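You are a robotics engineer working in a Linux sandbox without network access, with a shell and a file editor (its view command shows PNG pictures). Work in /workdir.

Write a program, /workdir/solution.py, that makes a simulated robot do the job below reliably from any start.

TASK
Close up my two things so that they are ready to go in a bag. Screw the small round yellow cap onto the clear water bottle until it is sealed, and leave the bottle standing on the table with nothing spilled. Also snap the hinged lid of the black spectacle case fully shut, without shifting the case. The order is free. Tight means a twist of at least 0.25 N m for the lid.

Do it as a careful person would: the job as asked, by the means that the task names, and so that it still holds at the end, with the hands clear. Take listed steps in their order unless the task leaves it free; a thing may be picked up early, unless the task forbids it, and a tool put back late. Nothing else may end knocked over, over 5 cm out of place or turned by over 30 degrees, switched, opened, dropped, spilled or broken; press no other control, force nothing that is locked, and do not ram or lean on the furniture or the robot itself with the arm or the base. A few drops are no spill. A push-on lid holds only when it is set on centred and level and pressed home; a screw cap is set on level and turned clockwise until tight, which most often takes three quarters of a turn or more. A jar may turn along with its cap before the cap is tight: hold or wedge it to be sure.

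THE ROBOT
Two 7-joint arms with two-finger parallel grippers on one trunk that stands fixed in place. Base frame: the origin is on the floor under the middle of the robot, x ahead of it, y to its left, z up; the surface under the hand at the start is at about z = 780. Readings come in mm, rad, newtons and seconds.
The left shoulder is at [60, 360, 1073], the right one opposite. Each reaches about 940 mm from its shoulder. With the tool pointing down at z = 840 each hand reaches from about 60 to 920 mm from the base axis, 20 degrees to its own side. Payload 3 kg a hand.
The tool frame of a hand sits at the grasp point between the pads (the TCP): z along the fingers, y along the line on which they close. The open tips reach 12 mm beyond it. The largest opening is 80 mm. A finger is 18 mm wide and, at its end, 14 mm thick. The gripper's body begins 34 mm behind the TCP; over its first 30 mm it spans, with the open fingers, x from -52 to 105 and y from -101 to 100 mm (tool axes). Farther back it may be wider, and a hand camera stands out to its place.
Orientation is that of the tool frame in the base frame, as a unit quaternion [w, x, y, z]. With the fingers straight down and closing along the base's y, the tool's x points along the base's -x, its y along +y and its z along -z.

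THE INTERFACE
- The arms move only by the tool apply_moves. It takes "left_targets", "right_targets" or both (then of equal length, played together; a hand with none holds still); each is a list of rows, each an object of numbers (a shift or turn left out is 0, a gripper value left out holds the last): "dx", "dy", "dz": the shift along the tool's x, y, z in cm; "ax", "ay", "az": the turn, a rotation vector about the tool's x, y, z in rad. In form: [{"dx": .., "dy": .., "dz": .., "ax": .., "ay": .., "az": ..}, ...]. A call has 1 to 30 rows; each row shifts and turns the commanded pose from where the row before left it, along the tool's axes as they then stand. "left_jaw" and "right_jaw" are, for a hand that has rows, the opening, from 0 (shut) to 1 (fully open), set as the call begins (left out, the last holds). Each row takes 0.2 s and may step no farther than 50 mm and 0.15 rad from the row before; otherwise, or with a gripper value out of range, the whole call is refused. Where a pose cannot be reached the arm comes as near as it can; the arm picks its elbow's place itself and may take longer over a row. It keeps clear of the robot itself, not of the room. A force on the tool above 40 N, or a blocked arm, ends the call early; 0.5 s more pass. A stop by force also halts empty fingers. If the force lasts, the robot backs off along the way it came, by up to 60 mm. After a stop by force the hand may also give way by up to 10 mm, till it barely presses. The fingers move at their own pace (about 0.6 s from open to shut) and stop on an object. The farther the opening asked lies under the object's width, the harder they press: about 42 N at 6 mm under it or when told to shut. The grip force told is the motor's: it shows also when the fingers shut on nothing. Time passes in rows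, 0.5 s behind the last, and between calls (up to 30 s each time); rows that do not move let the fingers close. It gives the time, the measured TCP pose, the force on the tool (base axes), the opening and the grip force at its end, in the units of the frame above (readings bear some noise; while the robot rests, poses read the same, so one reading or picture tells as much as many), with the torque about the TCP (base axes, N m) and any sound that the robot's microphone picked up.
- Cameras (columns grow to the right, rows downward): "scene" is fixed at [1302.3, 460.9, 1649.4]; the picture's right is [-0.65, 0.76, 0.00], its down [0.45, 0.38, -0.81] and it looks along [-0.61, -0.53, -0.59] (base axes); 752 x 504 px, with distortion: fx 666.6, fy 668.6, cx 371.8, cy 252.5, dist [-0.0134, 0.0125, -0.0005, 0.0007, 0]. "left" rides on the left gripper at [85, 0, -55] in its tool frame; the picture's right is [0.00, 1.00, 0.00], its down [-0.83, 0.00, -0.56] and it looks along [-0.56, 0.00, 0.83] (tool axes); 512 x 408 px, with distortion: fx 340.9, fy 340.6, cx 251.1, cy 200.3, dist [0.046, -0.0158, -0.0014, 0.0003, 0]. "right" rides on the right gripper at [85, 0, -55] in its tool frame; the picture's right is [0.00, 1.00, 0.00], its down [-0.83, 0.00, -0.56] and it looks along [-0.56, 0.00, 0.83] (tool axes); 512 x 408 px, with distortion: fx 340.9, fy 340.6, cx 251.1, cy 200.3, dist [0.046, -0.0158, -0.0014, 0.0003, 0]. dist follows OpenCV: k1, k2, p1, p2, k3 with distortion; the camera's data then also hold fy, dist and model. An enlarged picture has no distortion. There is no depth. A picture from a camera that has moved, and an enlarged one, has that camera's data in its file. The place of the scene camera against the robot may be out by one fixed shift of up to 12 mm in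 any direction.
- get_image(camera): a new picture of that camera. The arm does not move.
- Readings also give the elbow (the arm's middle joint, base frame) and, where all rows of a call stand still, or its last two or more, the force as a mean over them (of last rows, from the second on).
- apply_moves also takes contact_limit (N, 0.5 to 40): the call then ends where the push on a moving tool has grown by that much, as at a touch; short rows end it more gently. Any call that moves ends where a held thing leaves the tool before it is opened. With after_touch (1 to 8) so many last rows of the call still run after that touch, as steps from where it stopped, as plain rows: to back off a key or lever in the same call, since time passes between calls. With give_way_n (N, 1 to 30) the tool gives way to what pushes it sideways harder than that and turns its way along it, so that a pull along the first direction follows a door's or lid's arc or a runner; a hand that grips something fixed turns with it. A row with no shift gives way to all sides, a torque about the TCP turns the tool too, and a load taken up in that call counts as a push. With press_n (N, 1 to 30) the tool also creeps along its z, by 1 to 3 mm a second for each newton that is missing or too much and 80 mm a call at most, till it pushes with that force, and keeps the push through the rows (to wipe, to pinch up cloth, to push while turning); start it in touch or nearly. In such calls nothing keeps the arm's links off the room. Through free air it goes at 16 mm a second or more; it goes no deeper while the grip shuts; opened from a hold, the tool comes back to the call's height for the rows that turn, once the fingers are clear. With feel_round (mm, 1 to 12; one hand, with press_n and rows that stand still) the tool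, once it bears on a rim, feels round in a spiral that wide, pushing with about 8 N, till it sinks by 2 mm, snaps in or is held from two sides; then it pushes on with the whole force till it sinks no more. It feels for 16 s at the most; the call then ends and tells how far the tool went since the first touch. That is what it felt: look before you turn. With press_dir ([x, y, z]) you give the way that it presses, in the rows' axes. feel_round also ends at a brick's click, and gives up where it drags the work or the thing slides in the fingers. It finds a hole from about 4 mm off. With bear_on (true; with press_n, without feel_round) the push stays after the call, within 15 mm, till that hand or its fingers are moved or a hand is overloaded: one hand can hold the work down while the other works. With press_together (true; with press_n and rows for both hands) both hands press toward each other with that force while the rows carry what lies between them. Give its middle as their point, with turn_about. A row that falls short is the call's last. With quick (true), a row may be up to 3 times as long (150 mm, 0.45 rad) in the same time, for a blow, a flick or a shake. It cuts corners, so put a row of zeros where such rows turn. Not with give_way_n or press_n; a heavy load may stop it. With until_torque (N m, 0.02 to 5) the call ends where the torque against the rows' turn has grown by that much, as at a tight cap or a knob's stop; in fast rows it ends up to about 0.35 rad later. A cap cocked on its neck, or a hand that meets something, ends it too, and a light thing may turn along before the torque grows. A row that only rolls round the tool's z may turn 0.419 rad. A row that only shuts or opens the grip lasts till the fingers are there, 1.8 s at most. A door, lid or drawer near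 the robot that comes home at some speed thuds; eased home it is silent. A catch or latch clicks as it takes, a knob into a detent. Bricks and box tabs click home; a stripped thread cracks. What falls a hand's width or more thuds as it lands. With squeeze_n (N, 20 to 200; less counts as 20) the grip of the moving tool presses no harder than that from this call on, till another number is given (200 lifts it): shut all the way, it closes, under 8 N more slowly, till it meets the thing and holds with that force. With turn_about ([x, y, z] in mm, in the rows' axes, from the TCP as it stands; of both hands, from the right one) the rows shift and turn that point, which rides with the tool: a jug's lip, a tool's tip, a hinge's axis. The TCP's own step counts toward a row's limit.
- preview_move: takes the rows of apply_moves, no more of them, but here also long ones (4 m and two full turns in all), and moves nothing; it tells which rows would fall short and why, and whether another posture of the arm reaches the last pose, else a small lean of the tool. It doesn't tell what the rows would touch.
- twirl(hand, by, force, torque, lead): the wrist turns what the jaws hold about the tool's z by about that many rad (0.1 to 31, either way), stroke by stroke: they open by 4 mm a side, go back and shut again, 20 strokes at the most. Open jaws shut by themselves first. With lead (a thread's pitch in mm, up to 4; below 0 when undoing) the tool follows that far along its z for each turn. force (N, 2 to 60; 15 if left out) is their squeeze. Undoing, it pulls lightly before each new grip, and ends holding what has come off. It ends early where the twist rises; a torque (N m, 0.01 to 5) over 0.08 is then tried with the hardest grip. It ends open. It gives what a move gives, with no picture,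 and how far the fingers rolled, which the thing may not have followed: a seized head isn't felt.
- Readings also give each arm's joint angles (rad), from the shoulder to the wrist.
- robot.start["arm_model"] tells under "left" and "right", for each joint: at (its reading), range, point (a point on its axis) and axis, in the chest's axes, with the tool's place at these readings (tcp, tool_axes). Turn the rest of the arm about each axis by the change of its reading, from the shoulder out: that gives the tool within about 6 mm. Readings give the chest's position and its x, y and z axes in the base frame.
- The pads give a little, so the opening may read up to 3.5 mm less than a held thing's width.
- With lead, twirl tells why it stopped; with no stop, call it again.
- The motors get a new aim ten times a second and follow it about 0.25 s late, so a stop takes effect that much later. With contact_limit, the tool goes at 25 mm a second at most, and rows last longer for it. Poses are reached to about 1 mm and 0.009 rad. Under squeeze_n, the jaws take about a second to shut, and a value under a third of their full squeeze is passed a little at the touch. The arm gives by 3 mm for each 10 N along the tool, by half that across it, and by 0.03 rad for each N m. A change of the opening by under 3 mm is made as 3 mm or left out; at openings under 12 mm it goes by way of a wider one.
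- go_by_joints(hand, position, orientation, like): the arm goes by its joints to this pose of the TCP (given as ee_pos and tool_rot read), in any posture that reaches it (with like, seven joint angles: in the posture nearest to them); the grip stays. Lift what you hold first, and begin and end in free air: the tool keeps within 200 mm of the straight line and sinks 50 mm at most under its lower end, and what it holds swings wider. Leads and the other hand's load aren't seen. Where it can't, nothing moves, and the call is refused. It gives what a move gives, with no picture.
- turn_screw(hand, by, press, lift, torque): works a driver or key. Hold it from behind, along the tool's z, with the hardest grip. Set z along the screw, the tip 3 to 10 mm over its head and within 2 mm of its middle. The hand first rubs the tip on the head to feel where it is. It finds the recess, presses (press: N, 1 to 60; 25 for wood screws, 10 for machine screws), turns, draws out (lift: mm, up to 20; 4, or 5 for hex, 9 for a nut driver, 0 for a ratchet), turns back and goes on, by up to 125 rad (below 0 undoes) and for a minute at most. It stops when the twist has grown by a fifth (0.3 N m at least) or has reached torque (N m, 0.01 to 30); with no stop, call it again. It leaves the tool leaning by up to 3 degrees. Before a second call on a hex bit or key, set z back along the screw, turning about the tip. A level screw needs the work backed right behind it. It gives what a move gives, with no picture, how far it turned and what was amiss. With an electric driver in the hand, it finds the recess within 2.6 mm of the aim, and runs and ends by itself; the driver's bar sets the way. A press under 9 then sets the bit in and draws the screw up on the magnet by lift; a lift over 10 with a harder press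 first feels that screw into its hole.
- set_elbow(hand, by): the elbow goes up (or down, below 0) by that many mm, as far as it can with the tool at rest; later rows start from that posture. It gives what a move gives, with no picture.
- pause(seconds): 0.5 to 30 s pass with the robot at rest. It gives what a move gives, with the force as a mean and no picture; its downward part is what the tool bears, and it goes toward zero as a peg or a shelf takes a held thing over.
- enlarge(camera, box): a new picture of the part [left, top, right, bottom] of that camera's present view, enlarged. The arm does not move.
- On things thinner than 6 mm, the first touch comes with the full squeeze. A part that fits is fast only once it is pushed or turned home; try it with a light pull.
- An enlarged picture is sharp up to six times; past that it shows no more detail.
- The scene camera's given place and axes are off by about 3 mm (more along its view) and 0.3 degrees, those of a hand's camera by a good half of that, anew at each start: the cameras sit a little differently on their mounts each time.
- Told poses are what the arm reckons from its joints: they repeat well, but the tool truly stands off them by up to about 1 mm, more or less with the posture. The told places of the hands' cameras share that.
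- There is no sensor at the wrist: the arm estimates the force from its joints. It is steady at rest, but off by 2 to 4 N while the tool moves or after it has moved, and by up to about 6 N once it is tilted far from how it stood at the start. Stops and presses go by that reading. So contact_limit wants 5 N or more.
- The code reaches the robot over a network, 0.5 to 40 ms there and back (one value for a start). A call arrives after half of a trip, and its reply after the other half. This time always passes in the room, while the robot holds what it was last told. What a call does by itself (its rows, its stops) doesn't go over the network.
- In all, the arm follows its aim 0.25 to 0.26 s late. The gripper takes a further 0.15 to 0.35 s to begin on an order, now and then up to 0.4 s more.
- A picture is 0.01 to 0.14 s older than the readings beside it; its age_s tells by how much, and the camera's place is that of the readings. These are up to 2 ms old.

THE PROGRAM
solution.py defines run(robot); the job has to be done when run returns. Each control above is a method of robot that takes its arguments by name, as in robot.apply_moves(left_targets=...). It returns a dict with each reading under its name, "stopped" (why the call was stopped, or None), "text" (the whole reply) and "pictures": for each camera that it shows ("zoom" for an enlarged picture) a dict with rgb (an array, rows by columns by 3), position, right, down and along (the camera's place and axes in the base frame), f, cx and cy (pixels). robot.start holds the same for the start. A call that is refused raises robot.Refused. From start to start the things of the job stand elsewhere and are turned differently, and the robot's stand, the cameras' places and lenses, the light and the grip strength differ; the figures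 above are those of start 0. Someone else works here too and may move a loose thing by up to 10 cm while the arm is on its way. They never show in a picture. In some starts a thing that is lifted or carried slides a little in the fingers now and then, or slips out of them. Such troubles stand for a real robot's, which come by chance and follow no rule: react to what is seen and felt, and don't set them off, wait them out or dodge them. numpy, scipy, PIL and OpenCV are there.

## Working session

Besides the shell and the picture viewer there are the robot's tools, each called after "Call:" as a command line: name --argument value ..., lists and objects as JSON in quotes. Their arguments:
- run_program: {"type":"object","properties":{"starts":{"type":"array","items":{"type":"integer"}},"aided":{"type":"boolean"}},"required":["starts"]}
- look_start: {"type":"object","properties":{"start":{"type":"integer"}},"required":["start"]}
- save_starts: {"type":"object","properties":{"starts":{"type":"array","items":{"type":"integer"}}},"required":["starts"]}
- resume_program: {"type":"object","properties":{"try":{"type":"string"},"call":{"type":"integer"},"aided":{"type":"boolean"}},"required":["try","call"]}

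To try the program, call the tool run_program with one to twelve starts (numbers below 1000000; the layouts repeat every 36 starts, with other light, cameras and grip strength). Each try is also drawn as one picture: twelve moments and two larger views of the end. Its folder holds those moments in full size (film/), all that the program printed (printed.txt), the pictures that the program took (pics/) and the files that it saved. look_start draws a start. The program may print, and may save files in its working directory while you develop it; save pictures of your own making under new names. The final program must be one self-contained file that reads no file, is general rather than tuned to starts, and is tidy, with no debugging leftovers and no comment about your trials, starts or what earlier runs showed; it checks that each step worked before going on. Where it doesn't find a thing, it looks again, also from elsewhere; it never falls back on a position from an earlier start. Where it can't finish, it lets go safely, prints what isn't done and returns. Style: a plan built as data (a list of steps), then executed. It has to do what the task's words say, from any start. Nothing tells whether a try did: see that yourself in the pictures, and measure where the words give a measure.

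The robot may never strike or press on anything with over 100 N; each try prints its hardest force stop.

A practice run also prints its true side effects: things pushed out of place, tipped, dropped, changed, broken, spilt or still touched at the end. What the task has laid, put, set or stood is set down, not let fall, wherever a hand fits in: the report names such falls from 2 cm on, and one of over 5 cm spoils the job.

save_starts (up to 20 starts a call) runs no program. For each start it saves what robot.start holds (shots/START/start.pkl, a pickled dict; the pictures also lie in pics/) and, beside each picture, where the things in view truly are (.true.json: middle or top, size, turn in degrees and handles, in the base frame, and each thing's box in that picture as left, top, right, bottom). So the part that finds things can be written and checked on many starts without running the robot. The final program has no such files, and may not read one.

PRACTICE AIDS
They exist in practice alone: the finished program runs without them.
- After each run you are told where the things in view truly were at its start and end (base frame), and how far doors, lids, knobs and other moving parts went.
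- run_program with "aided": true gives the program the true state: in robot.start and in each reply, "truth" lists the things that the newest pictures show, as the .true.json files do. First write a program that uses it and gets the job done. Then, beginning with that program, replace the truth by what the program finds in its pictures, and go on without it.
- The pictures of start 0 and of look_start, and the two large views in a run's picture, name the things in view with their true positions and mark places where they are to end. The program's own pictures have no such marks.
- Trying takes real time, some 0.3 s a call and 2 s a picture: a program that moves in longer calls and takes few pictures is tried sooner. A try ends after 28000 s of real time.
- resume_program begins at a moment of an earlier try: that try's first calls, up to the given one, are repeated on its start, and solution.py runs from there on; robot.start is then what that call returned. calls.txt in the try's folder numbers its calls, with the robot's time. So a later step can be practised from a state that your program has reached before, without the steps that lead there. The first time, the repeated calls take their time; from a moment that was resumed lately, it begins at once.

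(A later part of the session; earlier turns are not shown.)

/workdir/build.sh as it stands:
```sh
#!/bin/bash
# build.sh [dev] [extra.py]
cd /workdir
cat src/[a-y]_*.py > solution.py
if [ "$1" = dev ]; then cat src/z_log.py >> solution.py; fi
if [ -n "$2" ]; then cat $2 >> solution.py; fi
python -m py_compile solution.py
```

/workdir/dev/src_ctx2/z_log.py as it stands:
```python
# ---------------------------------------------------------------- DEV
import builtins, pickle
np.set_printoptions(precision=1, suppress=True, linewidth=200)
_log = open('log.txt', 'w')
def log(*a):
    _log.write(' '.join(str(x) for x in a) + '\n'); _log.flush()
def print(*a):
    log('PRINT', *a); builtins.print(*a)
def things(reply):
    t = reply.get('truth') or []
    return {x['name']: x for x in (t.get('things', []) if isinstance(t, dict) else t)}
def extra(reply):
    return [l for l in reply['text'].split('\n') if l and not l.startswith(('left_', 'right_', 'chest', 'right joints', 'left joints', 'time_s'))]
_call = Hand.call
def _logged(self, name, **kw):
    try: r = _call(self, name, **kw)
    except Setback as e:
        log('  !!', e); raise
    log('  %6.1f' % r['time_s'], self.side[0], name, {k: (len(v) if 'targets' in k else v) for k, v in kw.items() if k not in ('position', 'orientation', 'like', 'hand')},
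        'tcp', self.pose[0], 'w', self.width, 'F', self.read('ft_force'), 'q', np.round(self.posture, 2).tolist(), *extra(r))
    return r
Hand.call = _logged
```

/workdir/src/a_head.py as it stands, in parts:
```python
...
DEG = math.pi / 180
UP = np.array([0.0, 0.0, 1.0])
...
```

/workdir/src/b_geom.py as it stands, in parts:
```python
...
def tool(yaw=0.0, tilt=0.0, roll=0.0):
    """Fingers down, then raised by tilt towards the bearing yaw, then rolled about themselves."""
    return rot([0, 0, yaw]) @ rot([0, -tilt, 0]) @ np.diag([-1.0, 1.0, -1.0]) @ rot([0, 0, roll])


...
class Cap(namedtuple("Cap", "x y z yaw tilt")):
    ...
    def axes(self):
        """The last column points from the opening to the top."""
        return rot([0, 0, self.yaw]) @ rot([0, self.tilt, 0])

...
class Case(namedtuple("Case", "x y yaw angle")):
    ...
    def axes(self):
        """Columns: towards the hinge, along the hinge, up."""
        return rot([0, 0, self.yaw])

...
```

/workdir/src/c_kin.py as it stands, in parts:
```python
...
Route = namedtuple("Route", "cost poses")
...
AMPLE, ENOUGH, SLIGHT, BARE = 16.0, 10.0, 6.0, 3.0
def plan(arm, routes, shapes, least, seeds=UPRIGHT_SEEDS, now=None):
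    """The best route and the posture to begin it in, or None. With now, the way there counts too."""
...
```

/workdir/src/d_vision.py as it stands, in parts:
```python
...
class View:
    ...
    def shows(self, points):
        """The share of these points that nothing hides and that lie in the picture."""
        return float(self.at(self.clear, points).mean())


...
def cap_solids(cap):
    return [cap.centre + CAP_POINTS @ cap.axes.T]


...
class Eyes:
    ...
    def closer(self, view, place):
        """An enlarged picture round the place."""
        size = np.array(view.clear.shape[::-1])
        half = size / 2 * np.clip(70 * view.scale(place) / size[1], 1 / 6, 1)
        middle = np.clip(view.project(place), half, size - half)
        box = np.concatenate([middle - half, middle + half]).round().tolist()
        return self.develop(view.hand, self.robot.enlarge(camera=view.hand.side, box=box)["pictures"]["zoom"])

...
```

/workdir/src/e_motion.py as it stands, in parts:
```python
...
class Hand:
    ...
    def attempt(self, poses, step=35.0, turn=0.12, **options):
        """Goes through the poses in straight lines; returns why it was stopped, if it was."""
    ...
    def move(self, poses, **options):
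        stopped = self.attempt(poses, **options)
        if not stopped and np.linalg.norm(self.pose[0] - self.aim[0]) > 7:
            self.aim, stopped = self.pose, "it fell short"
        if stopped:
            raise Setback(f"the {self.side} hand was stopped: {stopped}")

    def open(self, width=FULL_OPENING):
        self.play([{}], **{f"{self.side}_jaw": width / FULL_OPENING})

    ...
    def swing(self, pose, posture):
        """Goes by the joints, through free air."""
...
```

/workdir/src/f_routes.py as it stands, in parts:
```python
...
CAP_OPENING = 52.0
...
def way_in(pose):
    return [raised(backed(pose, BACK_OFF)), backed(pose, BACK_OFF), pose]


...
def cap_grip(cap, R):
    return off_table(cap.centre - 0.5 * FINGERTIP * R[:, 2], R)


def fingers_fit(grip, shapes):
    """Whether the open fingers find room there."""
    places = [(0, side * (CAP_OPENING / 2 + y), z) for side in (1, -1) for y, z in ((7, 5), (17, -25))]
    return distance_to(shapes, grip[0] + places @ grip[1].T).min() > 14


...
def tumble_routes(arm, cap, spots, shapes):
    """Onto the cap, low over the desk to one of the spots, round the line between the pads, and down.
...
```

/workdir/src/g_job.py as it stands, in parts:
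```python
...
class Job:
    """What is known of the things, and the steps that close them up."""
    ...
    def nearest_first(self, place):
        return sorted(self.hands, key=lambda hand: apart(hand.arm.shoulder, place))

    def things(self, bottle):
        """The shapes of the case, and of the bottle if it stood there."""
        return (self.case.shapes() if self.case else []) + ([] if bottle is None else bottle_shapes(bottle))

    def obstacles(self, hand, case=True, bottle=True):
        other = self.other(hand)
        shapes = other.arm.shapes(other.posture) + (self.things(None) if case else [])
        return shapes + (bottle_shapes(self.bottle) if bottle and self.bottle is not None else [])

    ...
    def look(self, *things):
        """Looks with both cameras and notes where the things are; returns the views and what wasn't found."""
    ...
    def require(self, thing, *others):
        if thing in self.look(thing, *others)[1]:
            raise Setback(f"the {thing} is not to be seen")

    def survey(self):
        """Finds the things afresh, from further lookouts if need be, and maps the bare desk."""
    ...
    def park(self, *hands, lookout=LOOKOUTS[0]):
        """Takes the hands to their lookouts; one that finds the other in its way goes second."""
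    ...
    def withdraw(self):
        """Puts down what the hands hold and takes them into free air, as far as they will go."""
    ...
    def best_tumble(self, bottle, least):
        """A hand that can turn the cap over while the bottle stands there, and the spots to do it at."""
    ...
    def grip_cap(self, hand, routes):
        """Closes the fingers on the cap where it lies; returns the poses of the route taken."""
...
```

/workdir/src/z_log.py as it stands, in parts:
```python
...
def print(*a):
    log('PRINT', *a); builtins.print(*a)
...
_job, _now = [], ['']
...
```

View /tmp/m.png

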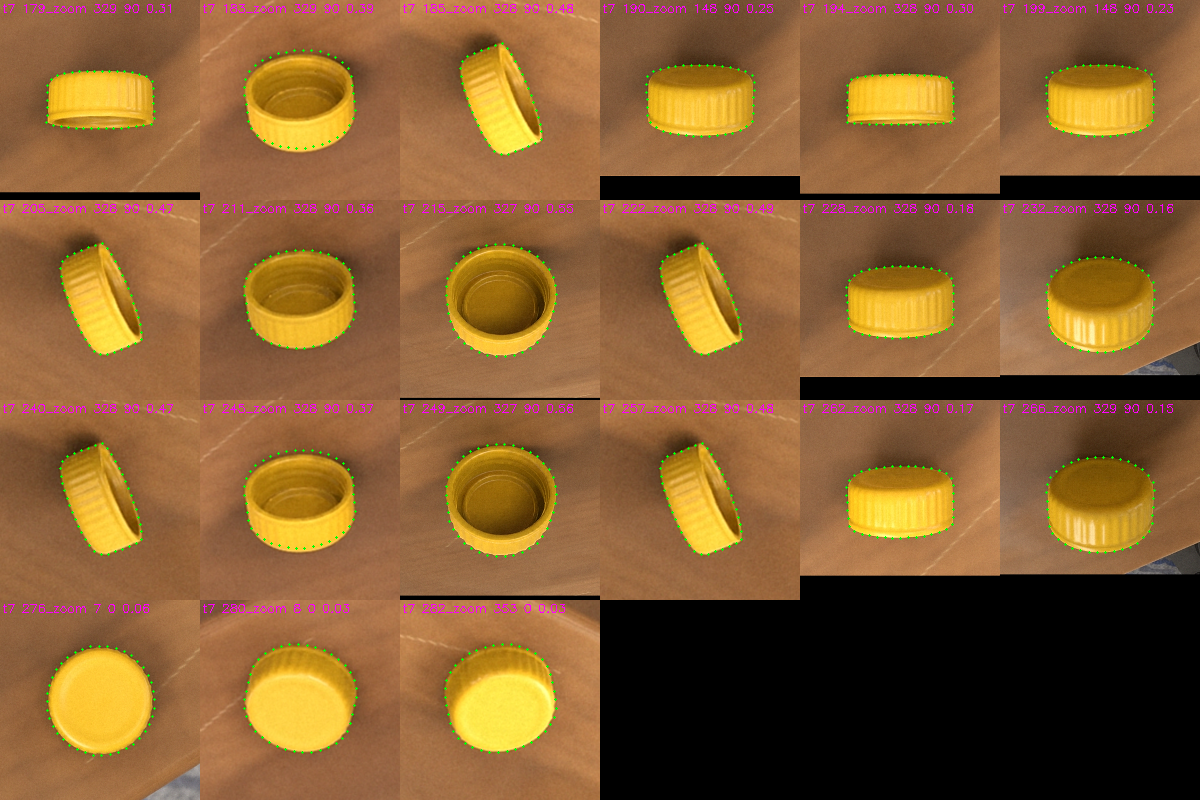

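```bash
cd /workdir
cat > dev/x_capdata.py <<'E'
def _shots(job, hand, axis, rng):
    _now[0] = 'lab %f %f %f %f %f' % (*axis, job.cap.x, job.cap.y)
    job.park(*job.hands)
    for h in job.hands:
        v = job.eyes.look(h)
        if v.shows(cap_solids(job.cap)[0]) > 0.5: job.eyes.closer(v, job.cap.centre)
    n = 0
    for k in range(30):
        R = tool(rng.uniform(-3.14, 3.14), rng.choice([0, 0, -25, 20, 45]) * DEG, math.pi)
        grip = cap_grip(job.cap, R)
        p = plan(hand.arm, [Route(0, way_in(grip))], job.obstacles(hand), ENOUGH, now=hand.posture)
        if not p or not fingers_fit(grip, job.things(job.bottle)): continue
        hand.swing(p.route.poses[0], p.posture)
        v = job.eyes.look(hand)
        if v.shows(cap_solids(job.cap)[0]) > 0.5: job.eyes.closer(v, job.cap.centre)
        hand.move(p.route.poses[1:2], step=48)
        job.eyes.closer(job.eyes.look(hand), job.cap.centre)
        hand.move(p.route.poses[:1], step=48)
        n += 1
        if n == (3 if abs(axis[2]) < .5 else 1): break
    _now[0] = ''
    job.park(hand)
def run(robot):
    job = Job(robot); job.survey(); rng = np.random.default_rng(int(job.cap.y * 100) % 1000)
    hand = job.nearest_first(job.cap)[0]; hand.open(CAP_OPENING)
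    true = UP.copy(); _shots(job, hand, true, rng)
    real_find = job.eyes.find_cap
    def pretend(*a):
        c = real_find(*a)
        if c and c.axes[:, 2] @ true > 0: c = c._replace(yaw=c.yaw + math.pi, tilt=math.pi - c.tilt)
        return c
    job.eyes.find_cap = pretend; job.require('cap'); job.cap = pretend([job.eyes.look(hand)], [], None)
    for k in range(5):
        try:
            best = job.best_tumble(job.bottle, SLIGHT + 2)
            if not best: print('no tumble'); break
            hand, spots = best
            poses = job.grip_cap(hand, lambda: tumble_routes(hand.arm, job.cap, spots, job.things(job.bottle)))
            hand.move(poses[3:-3], step=20, turn=0.15)
            hand.attempt(poses[-3:-2], step=4, contact_limit=7)
            hand.open(CAP_OPENING); hand.move(poses[-2:], step=25)
            true = poses[-1][1] @ poses[2][1].T @ true
            job.cap = None; job.require('cap')
            true = -job.cap.axes[:, 2]
            print('now', np.round(true, 2), robot.get_image(camera='scene') and '')
            job.eyes.robot.n += 0
            _shots(job, hand, true, rng)
            if true[2] < -0.9: break
        except Setback as e:
            print('setback', e); job.withdraw(); job.survey()
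E
sed -i "s/, robot.get_image(camera='scene') and ''//; /job.eyes.robot.n/d" dev/x_capdata.py; ./build.sh dev dev/x_capdata.py
```

```text
(no output)
```

Call:
run_program --starts '[39,40,50,51,55,62,65,66]' --aided true

```text
start 39: the program ran to its end; ended at 104 s after 99 calls; force stops 0; side effects: none; picture: runs/036_start39/film.png
truly, at the start (base frame, mm): water bottle middle [811.0, 118.0, 886.0], turned -82.0 degrees; spectacle case lid middle [631.0, 100.0, 848.0], turned to 100.0 degrees (shut 0.0, open 100.0); spray bottle trigger middle [917.0, -216.0, 1005.0], turned to -0.0 degrees (shut 0.0, open 20.0); lid middle [556.0, -150.0, 786.0], turned -90.0 degrees; kitchen scale middle [730.0, -320.0, 789.0], turned -90.0 degrees; spray bottle middle [930.0, -250.0, 915.0], turned -70.0 degrees; kitchen scale tare button middle [644.0, -375.0, 799.0], slid to -0.0 (shut 0.0, open 2.0)
truly, at the end (base frame, mm): water bottle middle [811.0, 118.0, 886.0], turned -82.0 degrees; spectacle case lid middle [631.0, 100.0, 848.0], turned to 100.0 degrees (shut 0.0, open 100.0)
truly, parts that move: spectacle case lid turns from 0 (shut) to 100 (open) degrees: 100 at the start, 100 to 100 on the way, 100 at the end; spray bottle trigger turns from 0 (shut) to 20 (open) degrees: -0 at the start, -0 to -0 on the way, -0 at the end; kitchen scale tare button slides from 0 (shut) to 2 (open) mm: -0 at the start, -0 to -0 on the way, -0 at the end; middle table drawer slides from 0 (shut) to 330 (open) mm: 0 at the start, 0 to 0 on the way, 0 at the end; poetry book cover turns from 0 (shut) to 180 (open) degrees: -0 at the start, -0 to -0 on the way, -0 at the end
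now [ 0.9 -0.5 -0. ]
now [-0. -0. -1.]

start 40: the program ran to its end; ended at 134 s after 131 calls; force stops 0; side effects: none; picture: runs/036_start40/film.png
truly, at the start (base frame, mm): water bottle middle [874.0, -7.0, 886.0], turned 93.0 degrees; spectacle case lid middle [815.0, 34.0, 848.0], turned to 100.0 degrees (shut 0.0, open 100.0); spectacle case middle [740.0, 34.0, 790.0], turned -90.0 degrees; lid middle [740.0, -216.0, 786.0], turned -90.0 degrees
truly, at the end (base frame, mm): water bottle middle [874.0, -7.0, 886.0], turned 93.0 degrees; spectacle case lid middle [815.0, 34.0, 848.0], turned to 100.0 degrees (shut 0.0, open 100.0)
truly, parts that move: spectacle case lid turns from 0 (shut) to 100 (open) degrees: 100 at the start, 100 to 100 on the way, 100 at the end; kitchen scale tare button slides from 0 (shut) to 2 (open) mm: -0 at the start, -0 to -0 on the way, -0 at the end; middle table drawer slides from 0 (shut) to 330 (open) mm: 0 at the start, 0 to 0 on the way, 0 at the end; spray bottle trigger turns from 0 (shut) to 20 (open) degrees: -0 at the start, -0 to -0 on the way, -0 at the end; right table drawer slides from 0 (shut) to 330 (open) mm: 0 at the start, 0 to 0 on the way, 0 at the end; history book cover turns from 0 (shut) to 180 (open) degrees: -0 at the start, -0 to -0 on the way, -0 at the end
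now [ 0. -0.  1.]
now [ 0.4 -0.9 -0. ]
now [-0. -0. -1.]

start 50: the program ran to its end; ended at 155 s after 143 calls; force stops 0; side effects: none; picture: runs/036_start50/film.png
truly, at the start (base frame, mm): water bottle middle [848.0, 118.0, 886.0], turned -170.0 degrees; spectacle case lid middle [765.0, 151.0, 848.0], turned to 100.0 degrees (shut 0.0, open 100.0); lid middle [690.0, -99.0, 786.0], turned -90.0 degrees; spectacle case middle [690.0, 151.0, 790.0], turned -90.0 degrees
truly, at the end (base frame, mm): water bottle middle [848.0, 118.0, 886.0], turned -170.0 degrees; spectacle case lid middle [765.0, 151.0, 848.0], turned to 100.0 degrees (shut 0.0, open 100.0)
truly, parts that move: spectacle case lid turns from 0 (shut) to 100 (open) degrees: 100 at the start, 100 to 100 on the way, 100 at the end; kitchen scale tare button slides from 0 (shut) to 2 (open) mm: -0 at the start, -0 to -0 on the way, -0 at the end; middle table drawer slides from 0 (shut) to 330 (open) mm: 0 at the start, 0 to 0 on the way, 0 at the end; spray bottle trigger turns from 0 (shut) to 20 (open) degrees: -0 at the start, -0 to -0 on the way, -0 at the end; poetry book cover turns from 0 (shut) to 180 (open) degrees: -0 at the start, -0 to -0 on the way, -0 at the end; left table drawer slides from 0 (shut) to 330 (open) mm: 0 at the start, 0 to 0 on the way, 0 at the end
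now [ 0. -0.  1.]
now [0. 0. 1.]
setback the right hand has no way to the cap
setback the right hand has no way to the cap
setback the right hand has no way to the cap

start 51: the program ran to its end; ended at 184 s after 161 calls; force stops 0; side effects: none; picture: runs/036_start51/film.png
truly, at the start (base frame, mm): water bottle middle [839.0, -18.0, 886.0], turned 101.0 degrees; spectacle case lid middle [765.0, 100.0, 848.0], turned to 100.0 degrees (shut 0.0, open 100.0)
truly, at the end (base frame, mm): water bottle middle [839.0, -18.0, 886.0], turned 101.0 degrees; spectacle case lid middle [765.0, 100.0, 848.0], turned to 100.0 degrees (shut 0.0, open 100.0)
truly, parts that move: spectacle case lid turns from 0 (shut) to 100 (open) degrees: 100 at the start, 100 to 100 on the way, 100 at the end; kitchen scale tare button slides from 0 (shut) to 2 (open) mm: -0 at the start, -0 to -0 on the way, -0 at the end; middle table drawer slides from 0 (shut) to 330 (open) mm: 0 at the start, 0 to 0 on the way, 0 at the end
now [0. 0. 1.]
now [ 0. -0.  1.]
now [ 0.1  1.  -0. ]
now [-0. -0. -1.]

start 55: the program ran to its end; ended at 182 s after 158 calls; force stops 0; side effects: none; picture: runs/036_start55/film.png
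truly, at the start (base frame, mm): water bottle middle [885.0, 117.0, 886.0], turned 126.0 degrees; spectacle case lid middle [765.0, 87.0, 848.0], turned to 100.0 degrees (shut 0.0, open 100.0); lid middle [690.0, -163.0, 786.0], turned -90.0 degrees
truly, at the end (base frame, mm): water bottle middle [885.0, 117.0, 886.0], turned 126.0 degrees; spectacle case lid middle [765.0, 87.0, 848.0], turned to 100.0 degrees (shut 0.0, open 100.0)
truly, parts that move: spectacle case lid turns from 0 (shut) to 100 (open) degrees: 100 at the start, 100 to 100 on the way, 100 at the end; kitchen scale tare button slides from 0 (shut) to 2 (open) mm: -0 at the start, -0 to -0 on the way, -0 at the end; middle table drawer slides from 0 (shut) to 330 (open) mm: 0 at the start, 0 to 0 on the way, 0 at the end; spray bottle trigger turns from 0 (shut) to 20 (open) degrees: -0 at the start, -0 to -0 on the way, -0 at the end
now [0. 0. 1.]
now [0. 0. 1.]
now [0. 0. 1.]
setback the cap doesn't lie as it did
setback the cap doesn't lie as it did

start 62: the program ran to its end; ended at 99 s after 102 calls; force stops 0; side effects: none; picture: runs/036_start62/film.png
truly, at the start (base frame, mm): water bottle middle [811.0, 105.0, 886.0], turned -170.0 degrees; spectacle case lid middle [728.0, 150.0, 848.0], turned to 100.0 degrees (shut 0.0, open 100.0); spectacle case middle [653.0, 150.0, 790.0], turned -90.0 degrees
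truly, at the end (base frame, mm): water bottle middle [811.0, 105.0, 886.0], turned -170.0 degrees; spectacle case lid middle [728.0, 150.0, 848.0], turned to 100.0 degrees (shut 0.0, open 100.0)
truly, parts that move: spectacle case lid turns from 0 (shut) to 100 (open) degrees: 100 at the start, 100 to 100 on the way, 100 at the end; kitchen scale tare button slides from 0 (shut) to 2 (open) mm: -0 at the start, -0 to -0 on the way, -0 at the end; middle table drawer slides from 0 (shut) to 330 (open) mm: 0 at the start, 0 to 0 on the way, 0 at the end; spray bottle trigger turns from 0 (shut) to 20 (open) degrees: -0 at the start, -0 to -0 on the way, -0 at the end
now [ 0.8 -0.6 -0. ]
now [-0. -0. -1.]

start 65: the program ran to its end; ended at 144 s after 144 calls; force stops 0; side effects: none; picture: runs/036_start65/film.png
truly, at the start (base frame, mm): water bottle middle [865.0, -19.0, 886.0], turned -30.0 degrees; spectacle case lid middle [615.0, 135.0, 848.0], turned to 100.0 degrees (shut 0.0, open 100.0); spectacle case middle [540.0, 135.0, 790.0], turned -90.0 degrees; lid middle [540.0, -115.0, 786.0], turned -90.0 degrees; kitchen scale tare button middle [694.0, -225.0, 799.0], slid to -0.0 (shut 0.0, open 2.0)
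truly, at the end (base frame, mm): water bottle middle [865.0, -19.0, 886.0], turned -30.0 degrees; spectacle case lid middle [615.0, 135.0, 848.0], turned to 100.0 degrees (shut 0.0, open 100.0)
truly, parts that move: spectacle case lid turns from 0 (shut) to 100 (open) degrees: 100 at the start, 100 to 100 on the way, 100 at the end; kitchen scale tare button slides from 0 (shut) to 2 (open) mm: -0 at the start, -0 to -0 on the way, -0 at the end; middle table drawer slides from 0 (shut) to 330 (open) mm: 0 at the start, 0 to 0 on the way, 0 at the end; spray bottle trigger turns from 0 (shut) to 20 (open) degrees: -0 at the start, -0 to -0 on the way, -0 at the end; ink pad lid turns from 0 (shut) to 180 (open) degrees: 180 at the start, 180 to 180 on the way, 180 at the end
now [0. 0. 1.]
now [0. 0. 1.]
setback the cap doesn't lie as it did
setback the cap doesn't lie as it did
setback the cap doesn't lie as it did

start 66: the program ran to its end; ended at 165 s after 155 calls; force stops 0; side effects: none; picture: runs/036_start66/film.png
truly, at the start (base frame, mm): water bottle middle [813.0, -21.0, 886.0], turned -81.0 degrees; spectacle case lid middle [674.0, 200.0, 848.0], turned to 100.0 degrees (shut 0.0, open 100.0); lid middle [599.0, -50.0, 786.0], turned -90.0 degrees; spectacle case middle [599.0, 200.0, 790.0], turned -90.0 degrees
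truly, at the end (base frame, mm): water bottle middle [813.0, -21.0, 886.0], turned -81.0 degrees; spectacle case lid middle [674.0, 200.0, 848.0], turned to 100.0 degrees (shut 0.0, open 100.0)
truly, parts that move: spectacle case lid turns from 0 (shut) to 100 (open) degrees: 100 at the start, 100 to 100 on the way, 100 at the end; kitchen scale tare button slides from 0 (shut) to 2 (open) mm: -0 at the start, -0 to -0 on the way, -0 at the end; middle table drawer slides from 0 (shut) to 330 (open) mm: 0 at the start, 0 to 0 on the way, 0 at the end
now [0. 0. 1.]
now [-0.9  0.5 -0. ]
setback the cap doesn't lie as it did
setback the cap doesn't lie as it did
setback the cap doesn't lie as it did
```

```bash
cd /workdir; ls; ls src dev runs | head -100; wc -l src/*
```

```text
__pycache__
build.sh
dev
kin0.py
m0.png
m1.png
m2.png
m2.py
m3.png
m4.png
pics
runs
shots
solution.py
src
start0
tab.py
dev:
base0.py
brief.sh
consts.py
e1.py
e2.py
e3.py
e4.py
e5.py
e6.py
e7.py
e8.py
ev.sh
head.py
jlib.py
kin.py
lay.py
lg.sh
lib.py
mont.py
p1.py
show_case.sh
src_ctx2
src_ctx4
sub.py
t1.py
t_ring.py
t_room.py
util.py
vlib.py
x_base.py
x_capdata.py
x_case.py
x_resume.py

runs:
003_start0
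004_start29
005_start29
006_start29
007_start29
008_start25
008_start29
009_start23
010_start23
011_start16
012_start16
013_start16
014_start16
015_start17
015_start29
016_start0
016_start10
016_start12
016_start17
016_start2
016_start20
016_start31
016_start5
017_start16
017_start17
018_start16
018_start17
019_start12
019_start16
019_start17
020_start0
020_start12
020_start17
021_start16
021_start17
022_start1
022_start3
022_start4
022_start6
022_start7
022_start8
023_start7
024_start7
025_start1
026_start1
027_start1
028_start1
028_start6
028_start7
028_start8
029_start7
030_start7
031_start7
032_start7
033_start7
034_start7
035_start7
036_start39
036_start40
036_start50
036_start51
036_start55
036_start62
   60 src/a_head.py
  128 src/b_geom.py
  123 src/c_kin.py
  402 src/d_vision.py
   94 src/e_motion.py
  244 src/f_routes.py
  567 src/g_job.py
   74 src/z_log.py
 1692 total
```

```bash
cd /workdir; cat src/a_head.py src/b_geom.py src/c_kin.py
```

```text
"""Screw the yellow cap onto the water bottle and snap the spectacle case shut.

Lengths are in mm and angles in rad, in the base frame unless said otherwise.
A pose is a pair (position, rotation matrix) of a hand's tool frame.
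"""
import contextlib
import copy
import itertools
import math
from collections import Counter, namedtuple

import cv2
import numpy as np
from scipy.optimize import minimize
from scipy.sparse import csr_matrix
from scipy.sparse.csgraph import dijkstra
from scipy.spatial.transform import Rotation

DEG = math.pi / 180
UP = np.array([0.0, 0.0, 1.0])

# ---------------------------------------------------------------- sizes of the things

TABLE = 780.0
CAP_RADIUS, CAP_HEIGHT, CAP_BEVEL, CAP_PITCH = 16.0, 13.0, 1.5, 3.0
BOTTLE_RADIUS = 32.0
RING_RADIUS, RING_FOOT, RING_TOP = 15.5, TABLE + 198.1, TABLE + 202.3
MOUTH = TABLE + 213.0                       # top of the bottle's neck
CAP_ON_RIM, CAP_SEATED, CAP_TIGHT = MOUTH + 6.5, MOUTH + 0.1, MOUTH - 2.8       # heights of the cap's middle
CASE_LENGTH, CASE_WIDTH, CASE_HALF_HEIGHT = 165.0, 100.0, 21.0
HINGE_BACK = 51.0                           # from the middle of the case to its hinge
CASE_CORNER = 32.0
CASE_PROFILE = [(0, 0), (6, 14), (12, 19), (23, 21)]  # each half as (inset from its rim, height over it)
# places on the lid as (distance from the hinge, height over the lid's rim)
LID_CREST = (92.0, 21.7)                    # the corner by which the lid is pressed down
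LID_PINCH, LID_PINCH_SLOPE = (78.0, 19.5), 9 * DEG    # where the lid's wall is pinched

# ---------------------------------------------------------------- sizes of the robot

FINGERTIP, FINGER_HALF_WIDTH, FULL_OPENING = 12.0, 9.0, 80.0
# two edges where a finger meets its dark pad, in the tool frame, with y counted from the pad's face
PAD_SEAMS = [((10.2, 8.7, 6.0), (10.2, 8.7, -5.0)), ((7.2, 7.8, -6.7), (-2.8, 7.8, -6.7))]
JOINT_MARGIN = 0.05
STRAIGHT_ELBOW = 0.47                       # the elbow's angle when the arm is at full stretch
# (link, x, y, z, radius): from the shoulder with all joints at zero, y towards the other arm
LINK_BALLS = [(2, 0, 0, 120, 66), (2, 10, 0, 220, 66), (3, 82, 45, 316, 66), (3, 82, -45, 316, 66),
              (3, 10, 0, 400, 64), (4, 0, 0, 480, 62), (4, 0, 55, 550, 48), (4, 0, 85, 620, 46),
              (4, 0, 82, 700, 54), (5, 0, 0, 700, 58), (5, -44, 0, 700, 52), (5, -88, 0, 655, 50),
              (5, -88, 0, 700, 50), (5, -88, 0, 745, 48), (6, -88, 0, 785, 48), (6, -122, -48, 785, 36)]
# (x, y, z, radius) in the tool frame: the gripper's body, the box on it, the camera
HAND_BALLS = [(0, y, z, r) for y in (-78, -39, 0, 39, 78) for z, r in ((-56, 27), (-82, 34))]
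HAND_BALLS += [(-38, 0, -48, 20), (-38, 0, -72, 20), (55, 0, -88, 14), (90, 0, -62, 26)]

TRAVEL_HEIGHT = MOUTH + 75                  # from here up the hand clears all the things


class Setback(Exception):
    """A step did not go as it should."""


# ---------------------------------------------------------------- geometry

def unit(v):
    return np.asarray(v, float) / np.linalg.norm(v)


def rot(vector):
    return Rotation.from_rotvec(vector).as_matrix()


def rotvec(matrix):
    return Rotation.from_matrix(matrix).as_rotvec()


def point(xy, z):
    return np.array([xy[0], xy[1], z], float)


def apart(a, b):
    """Distance between two places, seen from above."""
    return math.hypot(a[0] - b[0], a[1] - b[1])


def bearing(origin, target):
    return math.atan2(target[1] - origin[1], target[0] - origin[0])


def tool(yaw=0.0, tilt=0.0, roll=0.0):
    """Fingers down, then raised by tilt towards the bearing yaw, then rolled about themselves."""
    return rot([0, 0, yaw]) @ rot([0, -tilt, 0]) @ np.diag([-1.0, 1.0, -1.0]) @ rot([0, 0, roll])


def backed(pose, by):
    """The pose drawn back along its fingers."""
    return pose[0] - by * pose[1][:, 2], pose[1]


def raised(pose, height=TRAVEL_HEIGHT):
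    return point(pose[0], max(height, pose[0][2])), pose[1]


def alike(a, b):
    return np.linalg.norm(a[0] - b[0]) < 20 and np.linalg.norm(rotvec(a[1].T @ b[1])) < 0.09


def between(a, b, step, turn):
    """Poses after a up to b, at most step and turn apart."""
    twist = rotvec(a[1].T @ b[1])
    count = max(1, math.ceil(np.linalg.norm(b[0] - a[0]) / step), math.ceil(np.linalg.norm(twist) / turn))
    return [(a[0] + (b[0] - a[0]) * k / count, a[1] @ rot(twist * k / count)) for k in range(1, count + 1)]


# A box with rounded edges; a ball and a post are special cases of it.
Shape = namedtuple("Shape", "centre axes half radius")


def ball(centre, radius):
    return Shape(centre, np.eye(3), np.zeros(3), radius)


def post(xy, foot, top, radius):
    return Shape(point(xy, (foot + top) / 2), np.eye(3), np.array([0, 0, (top - foot) / 2]), radius)


def distance_to(shapes, points):
    """Distance of each point from the nearest shape."""
    nearest = np.full(points.shape[:-1], 1e3)
    for shape in shapes:
        beyond = np.maximum(np.abs((points - shape.centre) @ shape.axes) - shape.half, 0)
        nearest = np.minimum(nearest, np.linalg.norm(beyond, axis=-1) - shape.radius)
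    return nearest


def bottle_shapes(xy):
    return [post(xy, TABLE, TABLE + 130, BOTTLE_RADIUS), post(xy, TABLE, TABLE + 165, 25),
            post(xy, TABLE, MOUTH - 10, 17)]


def cap_depth(axis):
    """How far the cap reaches below its middle when its axis points this way."""
    return CAP_RADIUS * math.hypot(axis[0], axis[1]) + CAP_HEIGHT / 2 * abs(axis[2])


class Cap(namedtuple("Cap", "x y z yaw tilt")):
    """Middle of the cap, and how far its top is tipped from level towards the bearing yaw."""

    @classmethod
    def lying(cls, x, y, yaw=0.0, tilt=0.0):
        return cls(x, y, TABLE + cap_depth([math.sin(tilt), 0, math.cos(tilt)]), yaw, tilt)

    @property
    def centre(self):
        return np.array(self[:3])

    @property
    def axes(self):
        """The last column points from the opening to the top."""
        return rot([0, 0, self.yaw]) @ rot([0, self.tilt, 0])

    @property
    def on_bottle(self):
        return self.z > RING_FOOT


class Case(namedtuple("Case", "x y yaw angle")):
    """Middle of the case, bearing from there to its hinge, and how far the lid stands open."""

    @property
    def axes(self):
        """Columns: towards the hinge, along the hinge, up."""
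        return rot([0, 0, self.yaw])

    @property
    def hinge(self):
        return point(self, TABLE + CASE_HALF_HEIGHT) + HINGE_BACK * self.axes[:, 0]

    def lid_axes(self, angle=None):
        return self.axes @ rot([0, self.angle if angle is None else angle, 0])

    def on_lid(self, out, over, along=0.0, angle=None):
        return self.hinge + self.lid_axes(angle) @ [-out, along, over]

    def shapes(self):
        half = np.array([CASE_WIDTH, CASE_LENGTH, CASE_HALF_HEIGHT]) / 2 - 8
        return [Shape(point(self, TABLE + CASE_HALF_HEIGHT / 2), self.axes, half, 8),
                Shape(self.on_lid(HINGE_BACK, CASE_HALF_HEIGHT / 2), self.lid_axes(), half, 8)]


# ---------------------------------------------------------------- kinematics

class Arm:
    """Kinematics of one arm, and a set of balls that encloses it."""

    def __init__(self, side, start):
        model = start["arm_model"][side]
        self.low, self.high = np.array(model["range"], float).T
        points = np.array(model["point"], float) + start["chest position"]
        axes = np.array([unit(a) for a in model["axis"]])
        tcp = np.array(model["tcp"], float) + start["chest position"]
        frame = Rotation.from_matrix(np.array(model["tool_axes"]).T).as_matrix()
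        for j, reading in enumerate(model["at"]):       # turn back to all-zero readings
            back, about = rot(-reading * axes[j]), points[j].copy()
            points[j + 1:] = (points[j + 1:] - about) @ back.T + about
            axes[j + 1:] = axes[j + 1:] @ back.T
            tcp, frame = back @ (tcp - about) + about, back @ frame
        self.points, self.axes, self.tcp, self.frame = points, axes, tcp, frame
        self.shoulder = points[0]
        self.inward = -np.sign(self.shoulder[1])        # the way to the other arm, along y
        self.skew = np.array([np.cross(np.eye(3), a) for a in axes])
        self.skew2 = self.skew @ self.skew
        links, hand = np.array(LINK_BALLS, float), np.array(HAND_BALLS, float)
        self.ball_link = [b[0] for b in LINK_BALLS] + [6] * len(hand)
        self.ball_at = np.vstack([links[:, 1:4] * [1, self.inward, 1] + self.shoulder, hand[:, :3] @ frame.T + tcp])
        self.ball_radius = np.concatenate([links[:, 4], hand[:, 3]])
        self.ball_floor = np.repeat([TABLE, TABLE - 40], [len(links), len(hand)])   # routes keep the hand off the table

    def links(self, q):
        """Rotation and shift of each link, for joint angles of shape (n, 7)."""
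        turn = np.eye(3) + np.sin(q)[..., None, None] * self.skew + (1 - np.cos(q))[..., None, None] * self.skew2
        shift = self.points - (turn @ self.points[..., None])[..., 0]
        for j in range(1, 7):
            shift[:, j] = (turn[:, j - 1] @ shift[:, j, :, None])[..., 0] + shift[:, j - 1]
            turn[:, j] = turn[:, j - 1] @ turn[:, j]
        return turn, shift

    def balls(self, q):
        turn, shift = self.links(q)
        return (turn[:, self.ball_link] @ self.ball_at[..., None])[..., 0] + shift[:, self.ball_link]

    def shapes(self, q):
        return [ball(*b) for b in zip(self.balls(q[None])[0], self.ball_radius)]

    def clearance(self, q, shapes):
        """How far the arm keeps from the shapes and the table, for each posture."""
        centres = self.balls(q)
        gaps = np.minimum(distance_to(shapes, centres), centres[..., 2] - self.ball_floor)
        return (gaps - self.ball_radius).min(axis=1)

    def solve(self, q, p, R, rounds):
        """Least-motion inverse kinematics from the postures q; also tells which arrive."""
        q = np.array(q, float)
        p, R = np.broadcast_to(p, (len(q), 3)), np.broadcast_to(R, (len(q), 3, 3))
        busy = np.arange(len(q))
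        for _ in range(rounds):
            turn, shift = self.links(q[busy])
            at = turn[:, 6] @ self.tcp + shift[:, 6]
            twist = rotvec(R[busy] @ (turn[:, 6] @ self.frame).transpose(0, 2, 1))
            miss = np.concatenate([(p[busy] - at) / 300, twist], 1)
            size = np.linalg.norm(miss, axis=1)
            axes = (turn @ self.axes[..., None])[..., 0]
            points = (turn @ self.points[..., None])[..., 0] + shift
            J = np.concatenate([np.cross(axes, at[:, None] - points) / 300, axes], 2)
            damped = J.transpose(0, 2, 1) @ J + (1e-3 + 0.05 * size ** 2)[:, None, None] * np.eye(6)
            step = (J @ np.linalg.solve(damped, miss[..., None]))[..., 0]
            q[busy] = np.clip(q[busy] + step, self.low + JOINT_MARGIN, self.high - JOINT_MARGIN)
            busy = busy[size > 3e-3]
            if not len(busy):
                break
        arrived = np.ones(len(q), bool)
        arrived[busy] = False
        return q, arrived

    def spare(self, q, shapes):
        """What each posture has to spare, in mm: the least of its room, its reach and its joints' travel."""
        travel = np.minimum(q - self.low, self.high - q).min(axis=1) - JOINT_MARGIN
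        reach = np.maximum(0, q[:, 3] - STRAIGHT_ELBOW) ** 2
        return np.minimum.reduce([self.clearance(q, shapes), 90 * reach, 100 * travel])


# A way for one hand: its cost and its poses, of which the first is in free air.
Route = namedtuple("Route", "cost poses")
Planned = namedtuple("Planned", "cost route posture final_posture")

# postures from which the search sets out: elbow up, in or out, with the wrist straight or turned over
UPRIGHT_SEEDS = [(0.3 - 0.7 * swing, 0.4, swing, 1.7, 0.0, 1.0, roll)
                 for swing in (-0.6, 0.0, 0.6) for roll in (-2.6, -0.8, 1.0)]
OVERTURNED_SEEDS = [(0.4 - 0.7 * swing, 0.5, swing, 2.0, wrist, 1.2, roll)
                    for swing in (-0.6, 0.0, 0.6) for wrist in (-2.1, 2.1) for roll in (-1.0, 0.3)]
# what a route must have to spare: to choose a place for it, to count on it, to set out on it, to go on with it
AMPLE, ENOUGH, SLIGHT, BARE = 16.0, 10.0, 6.0, 3.0


def plan(arm, routes, shapes, least, seeds=UPRIGHT_SEEDS, now=None):
    """The best route and the posture to begin it in, or None. With now, the way there counts too."""
    if not routes:
        return None
    ways = [r.poses[:1] + [m for a, b in zip(r.poses, r.poses[1:]) for m in between(a, b, 45, 0.4)] for r in routes]
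    which = np.repeat(np.arange(len(routes)), len(seeds))
    q = first = np.tile(np.array(seeds, float), (len(routes), 1))
    spare = np.full(len(q), 1e3)
    for k in range(max(map(len, ways))):
        p, R = (np.array([way[min(k, len(way) - 1)][i] for way in ways])[which] for i in (0, 1))
        q, good = arm.solve(q, p, R, 12 if k else 40)
        first = first if k else q
        spare = np.minimum(spare, arm.spare(q, shapes))
        good &= spare > least
        if not good.any():
            return None
        which, q, first, spare = (a[good] for a in (which, q, first, spare))
    cost = np.array([r.cost for r in routes])[which] + np.maximum(0, 35 - spare) / 12 + 0.3 * np.abs(first[:, 2])
    if now is not None:
        cost += 0.08 * np.abs(first - now).sum(axis=1)
    for i in np.argsort(cost)[:40]:
        if now is not None:
            on_the_way = arm.clearance(np.linspace(now, first[i], 16), shapes)
            if on_the_way.min() < min(25.0, on_the_way[0] - 3, on_the_way[-1] - 3):
                continue
        return Planned(cost[i], routes[which[i]], first[i], q[i])
    return None
```

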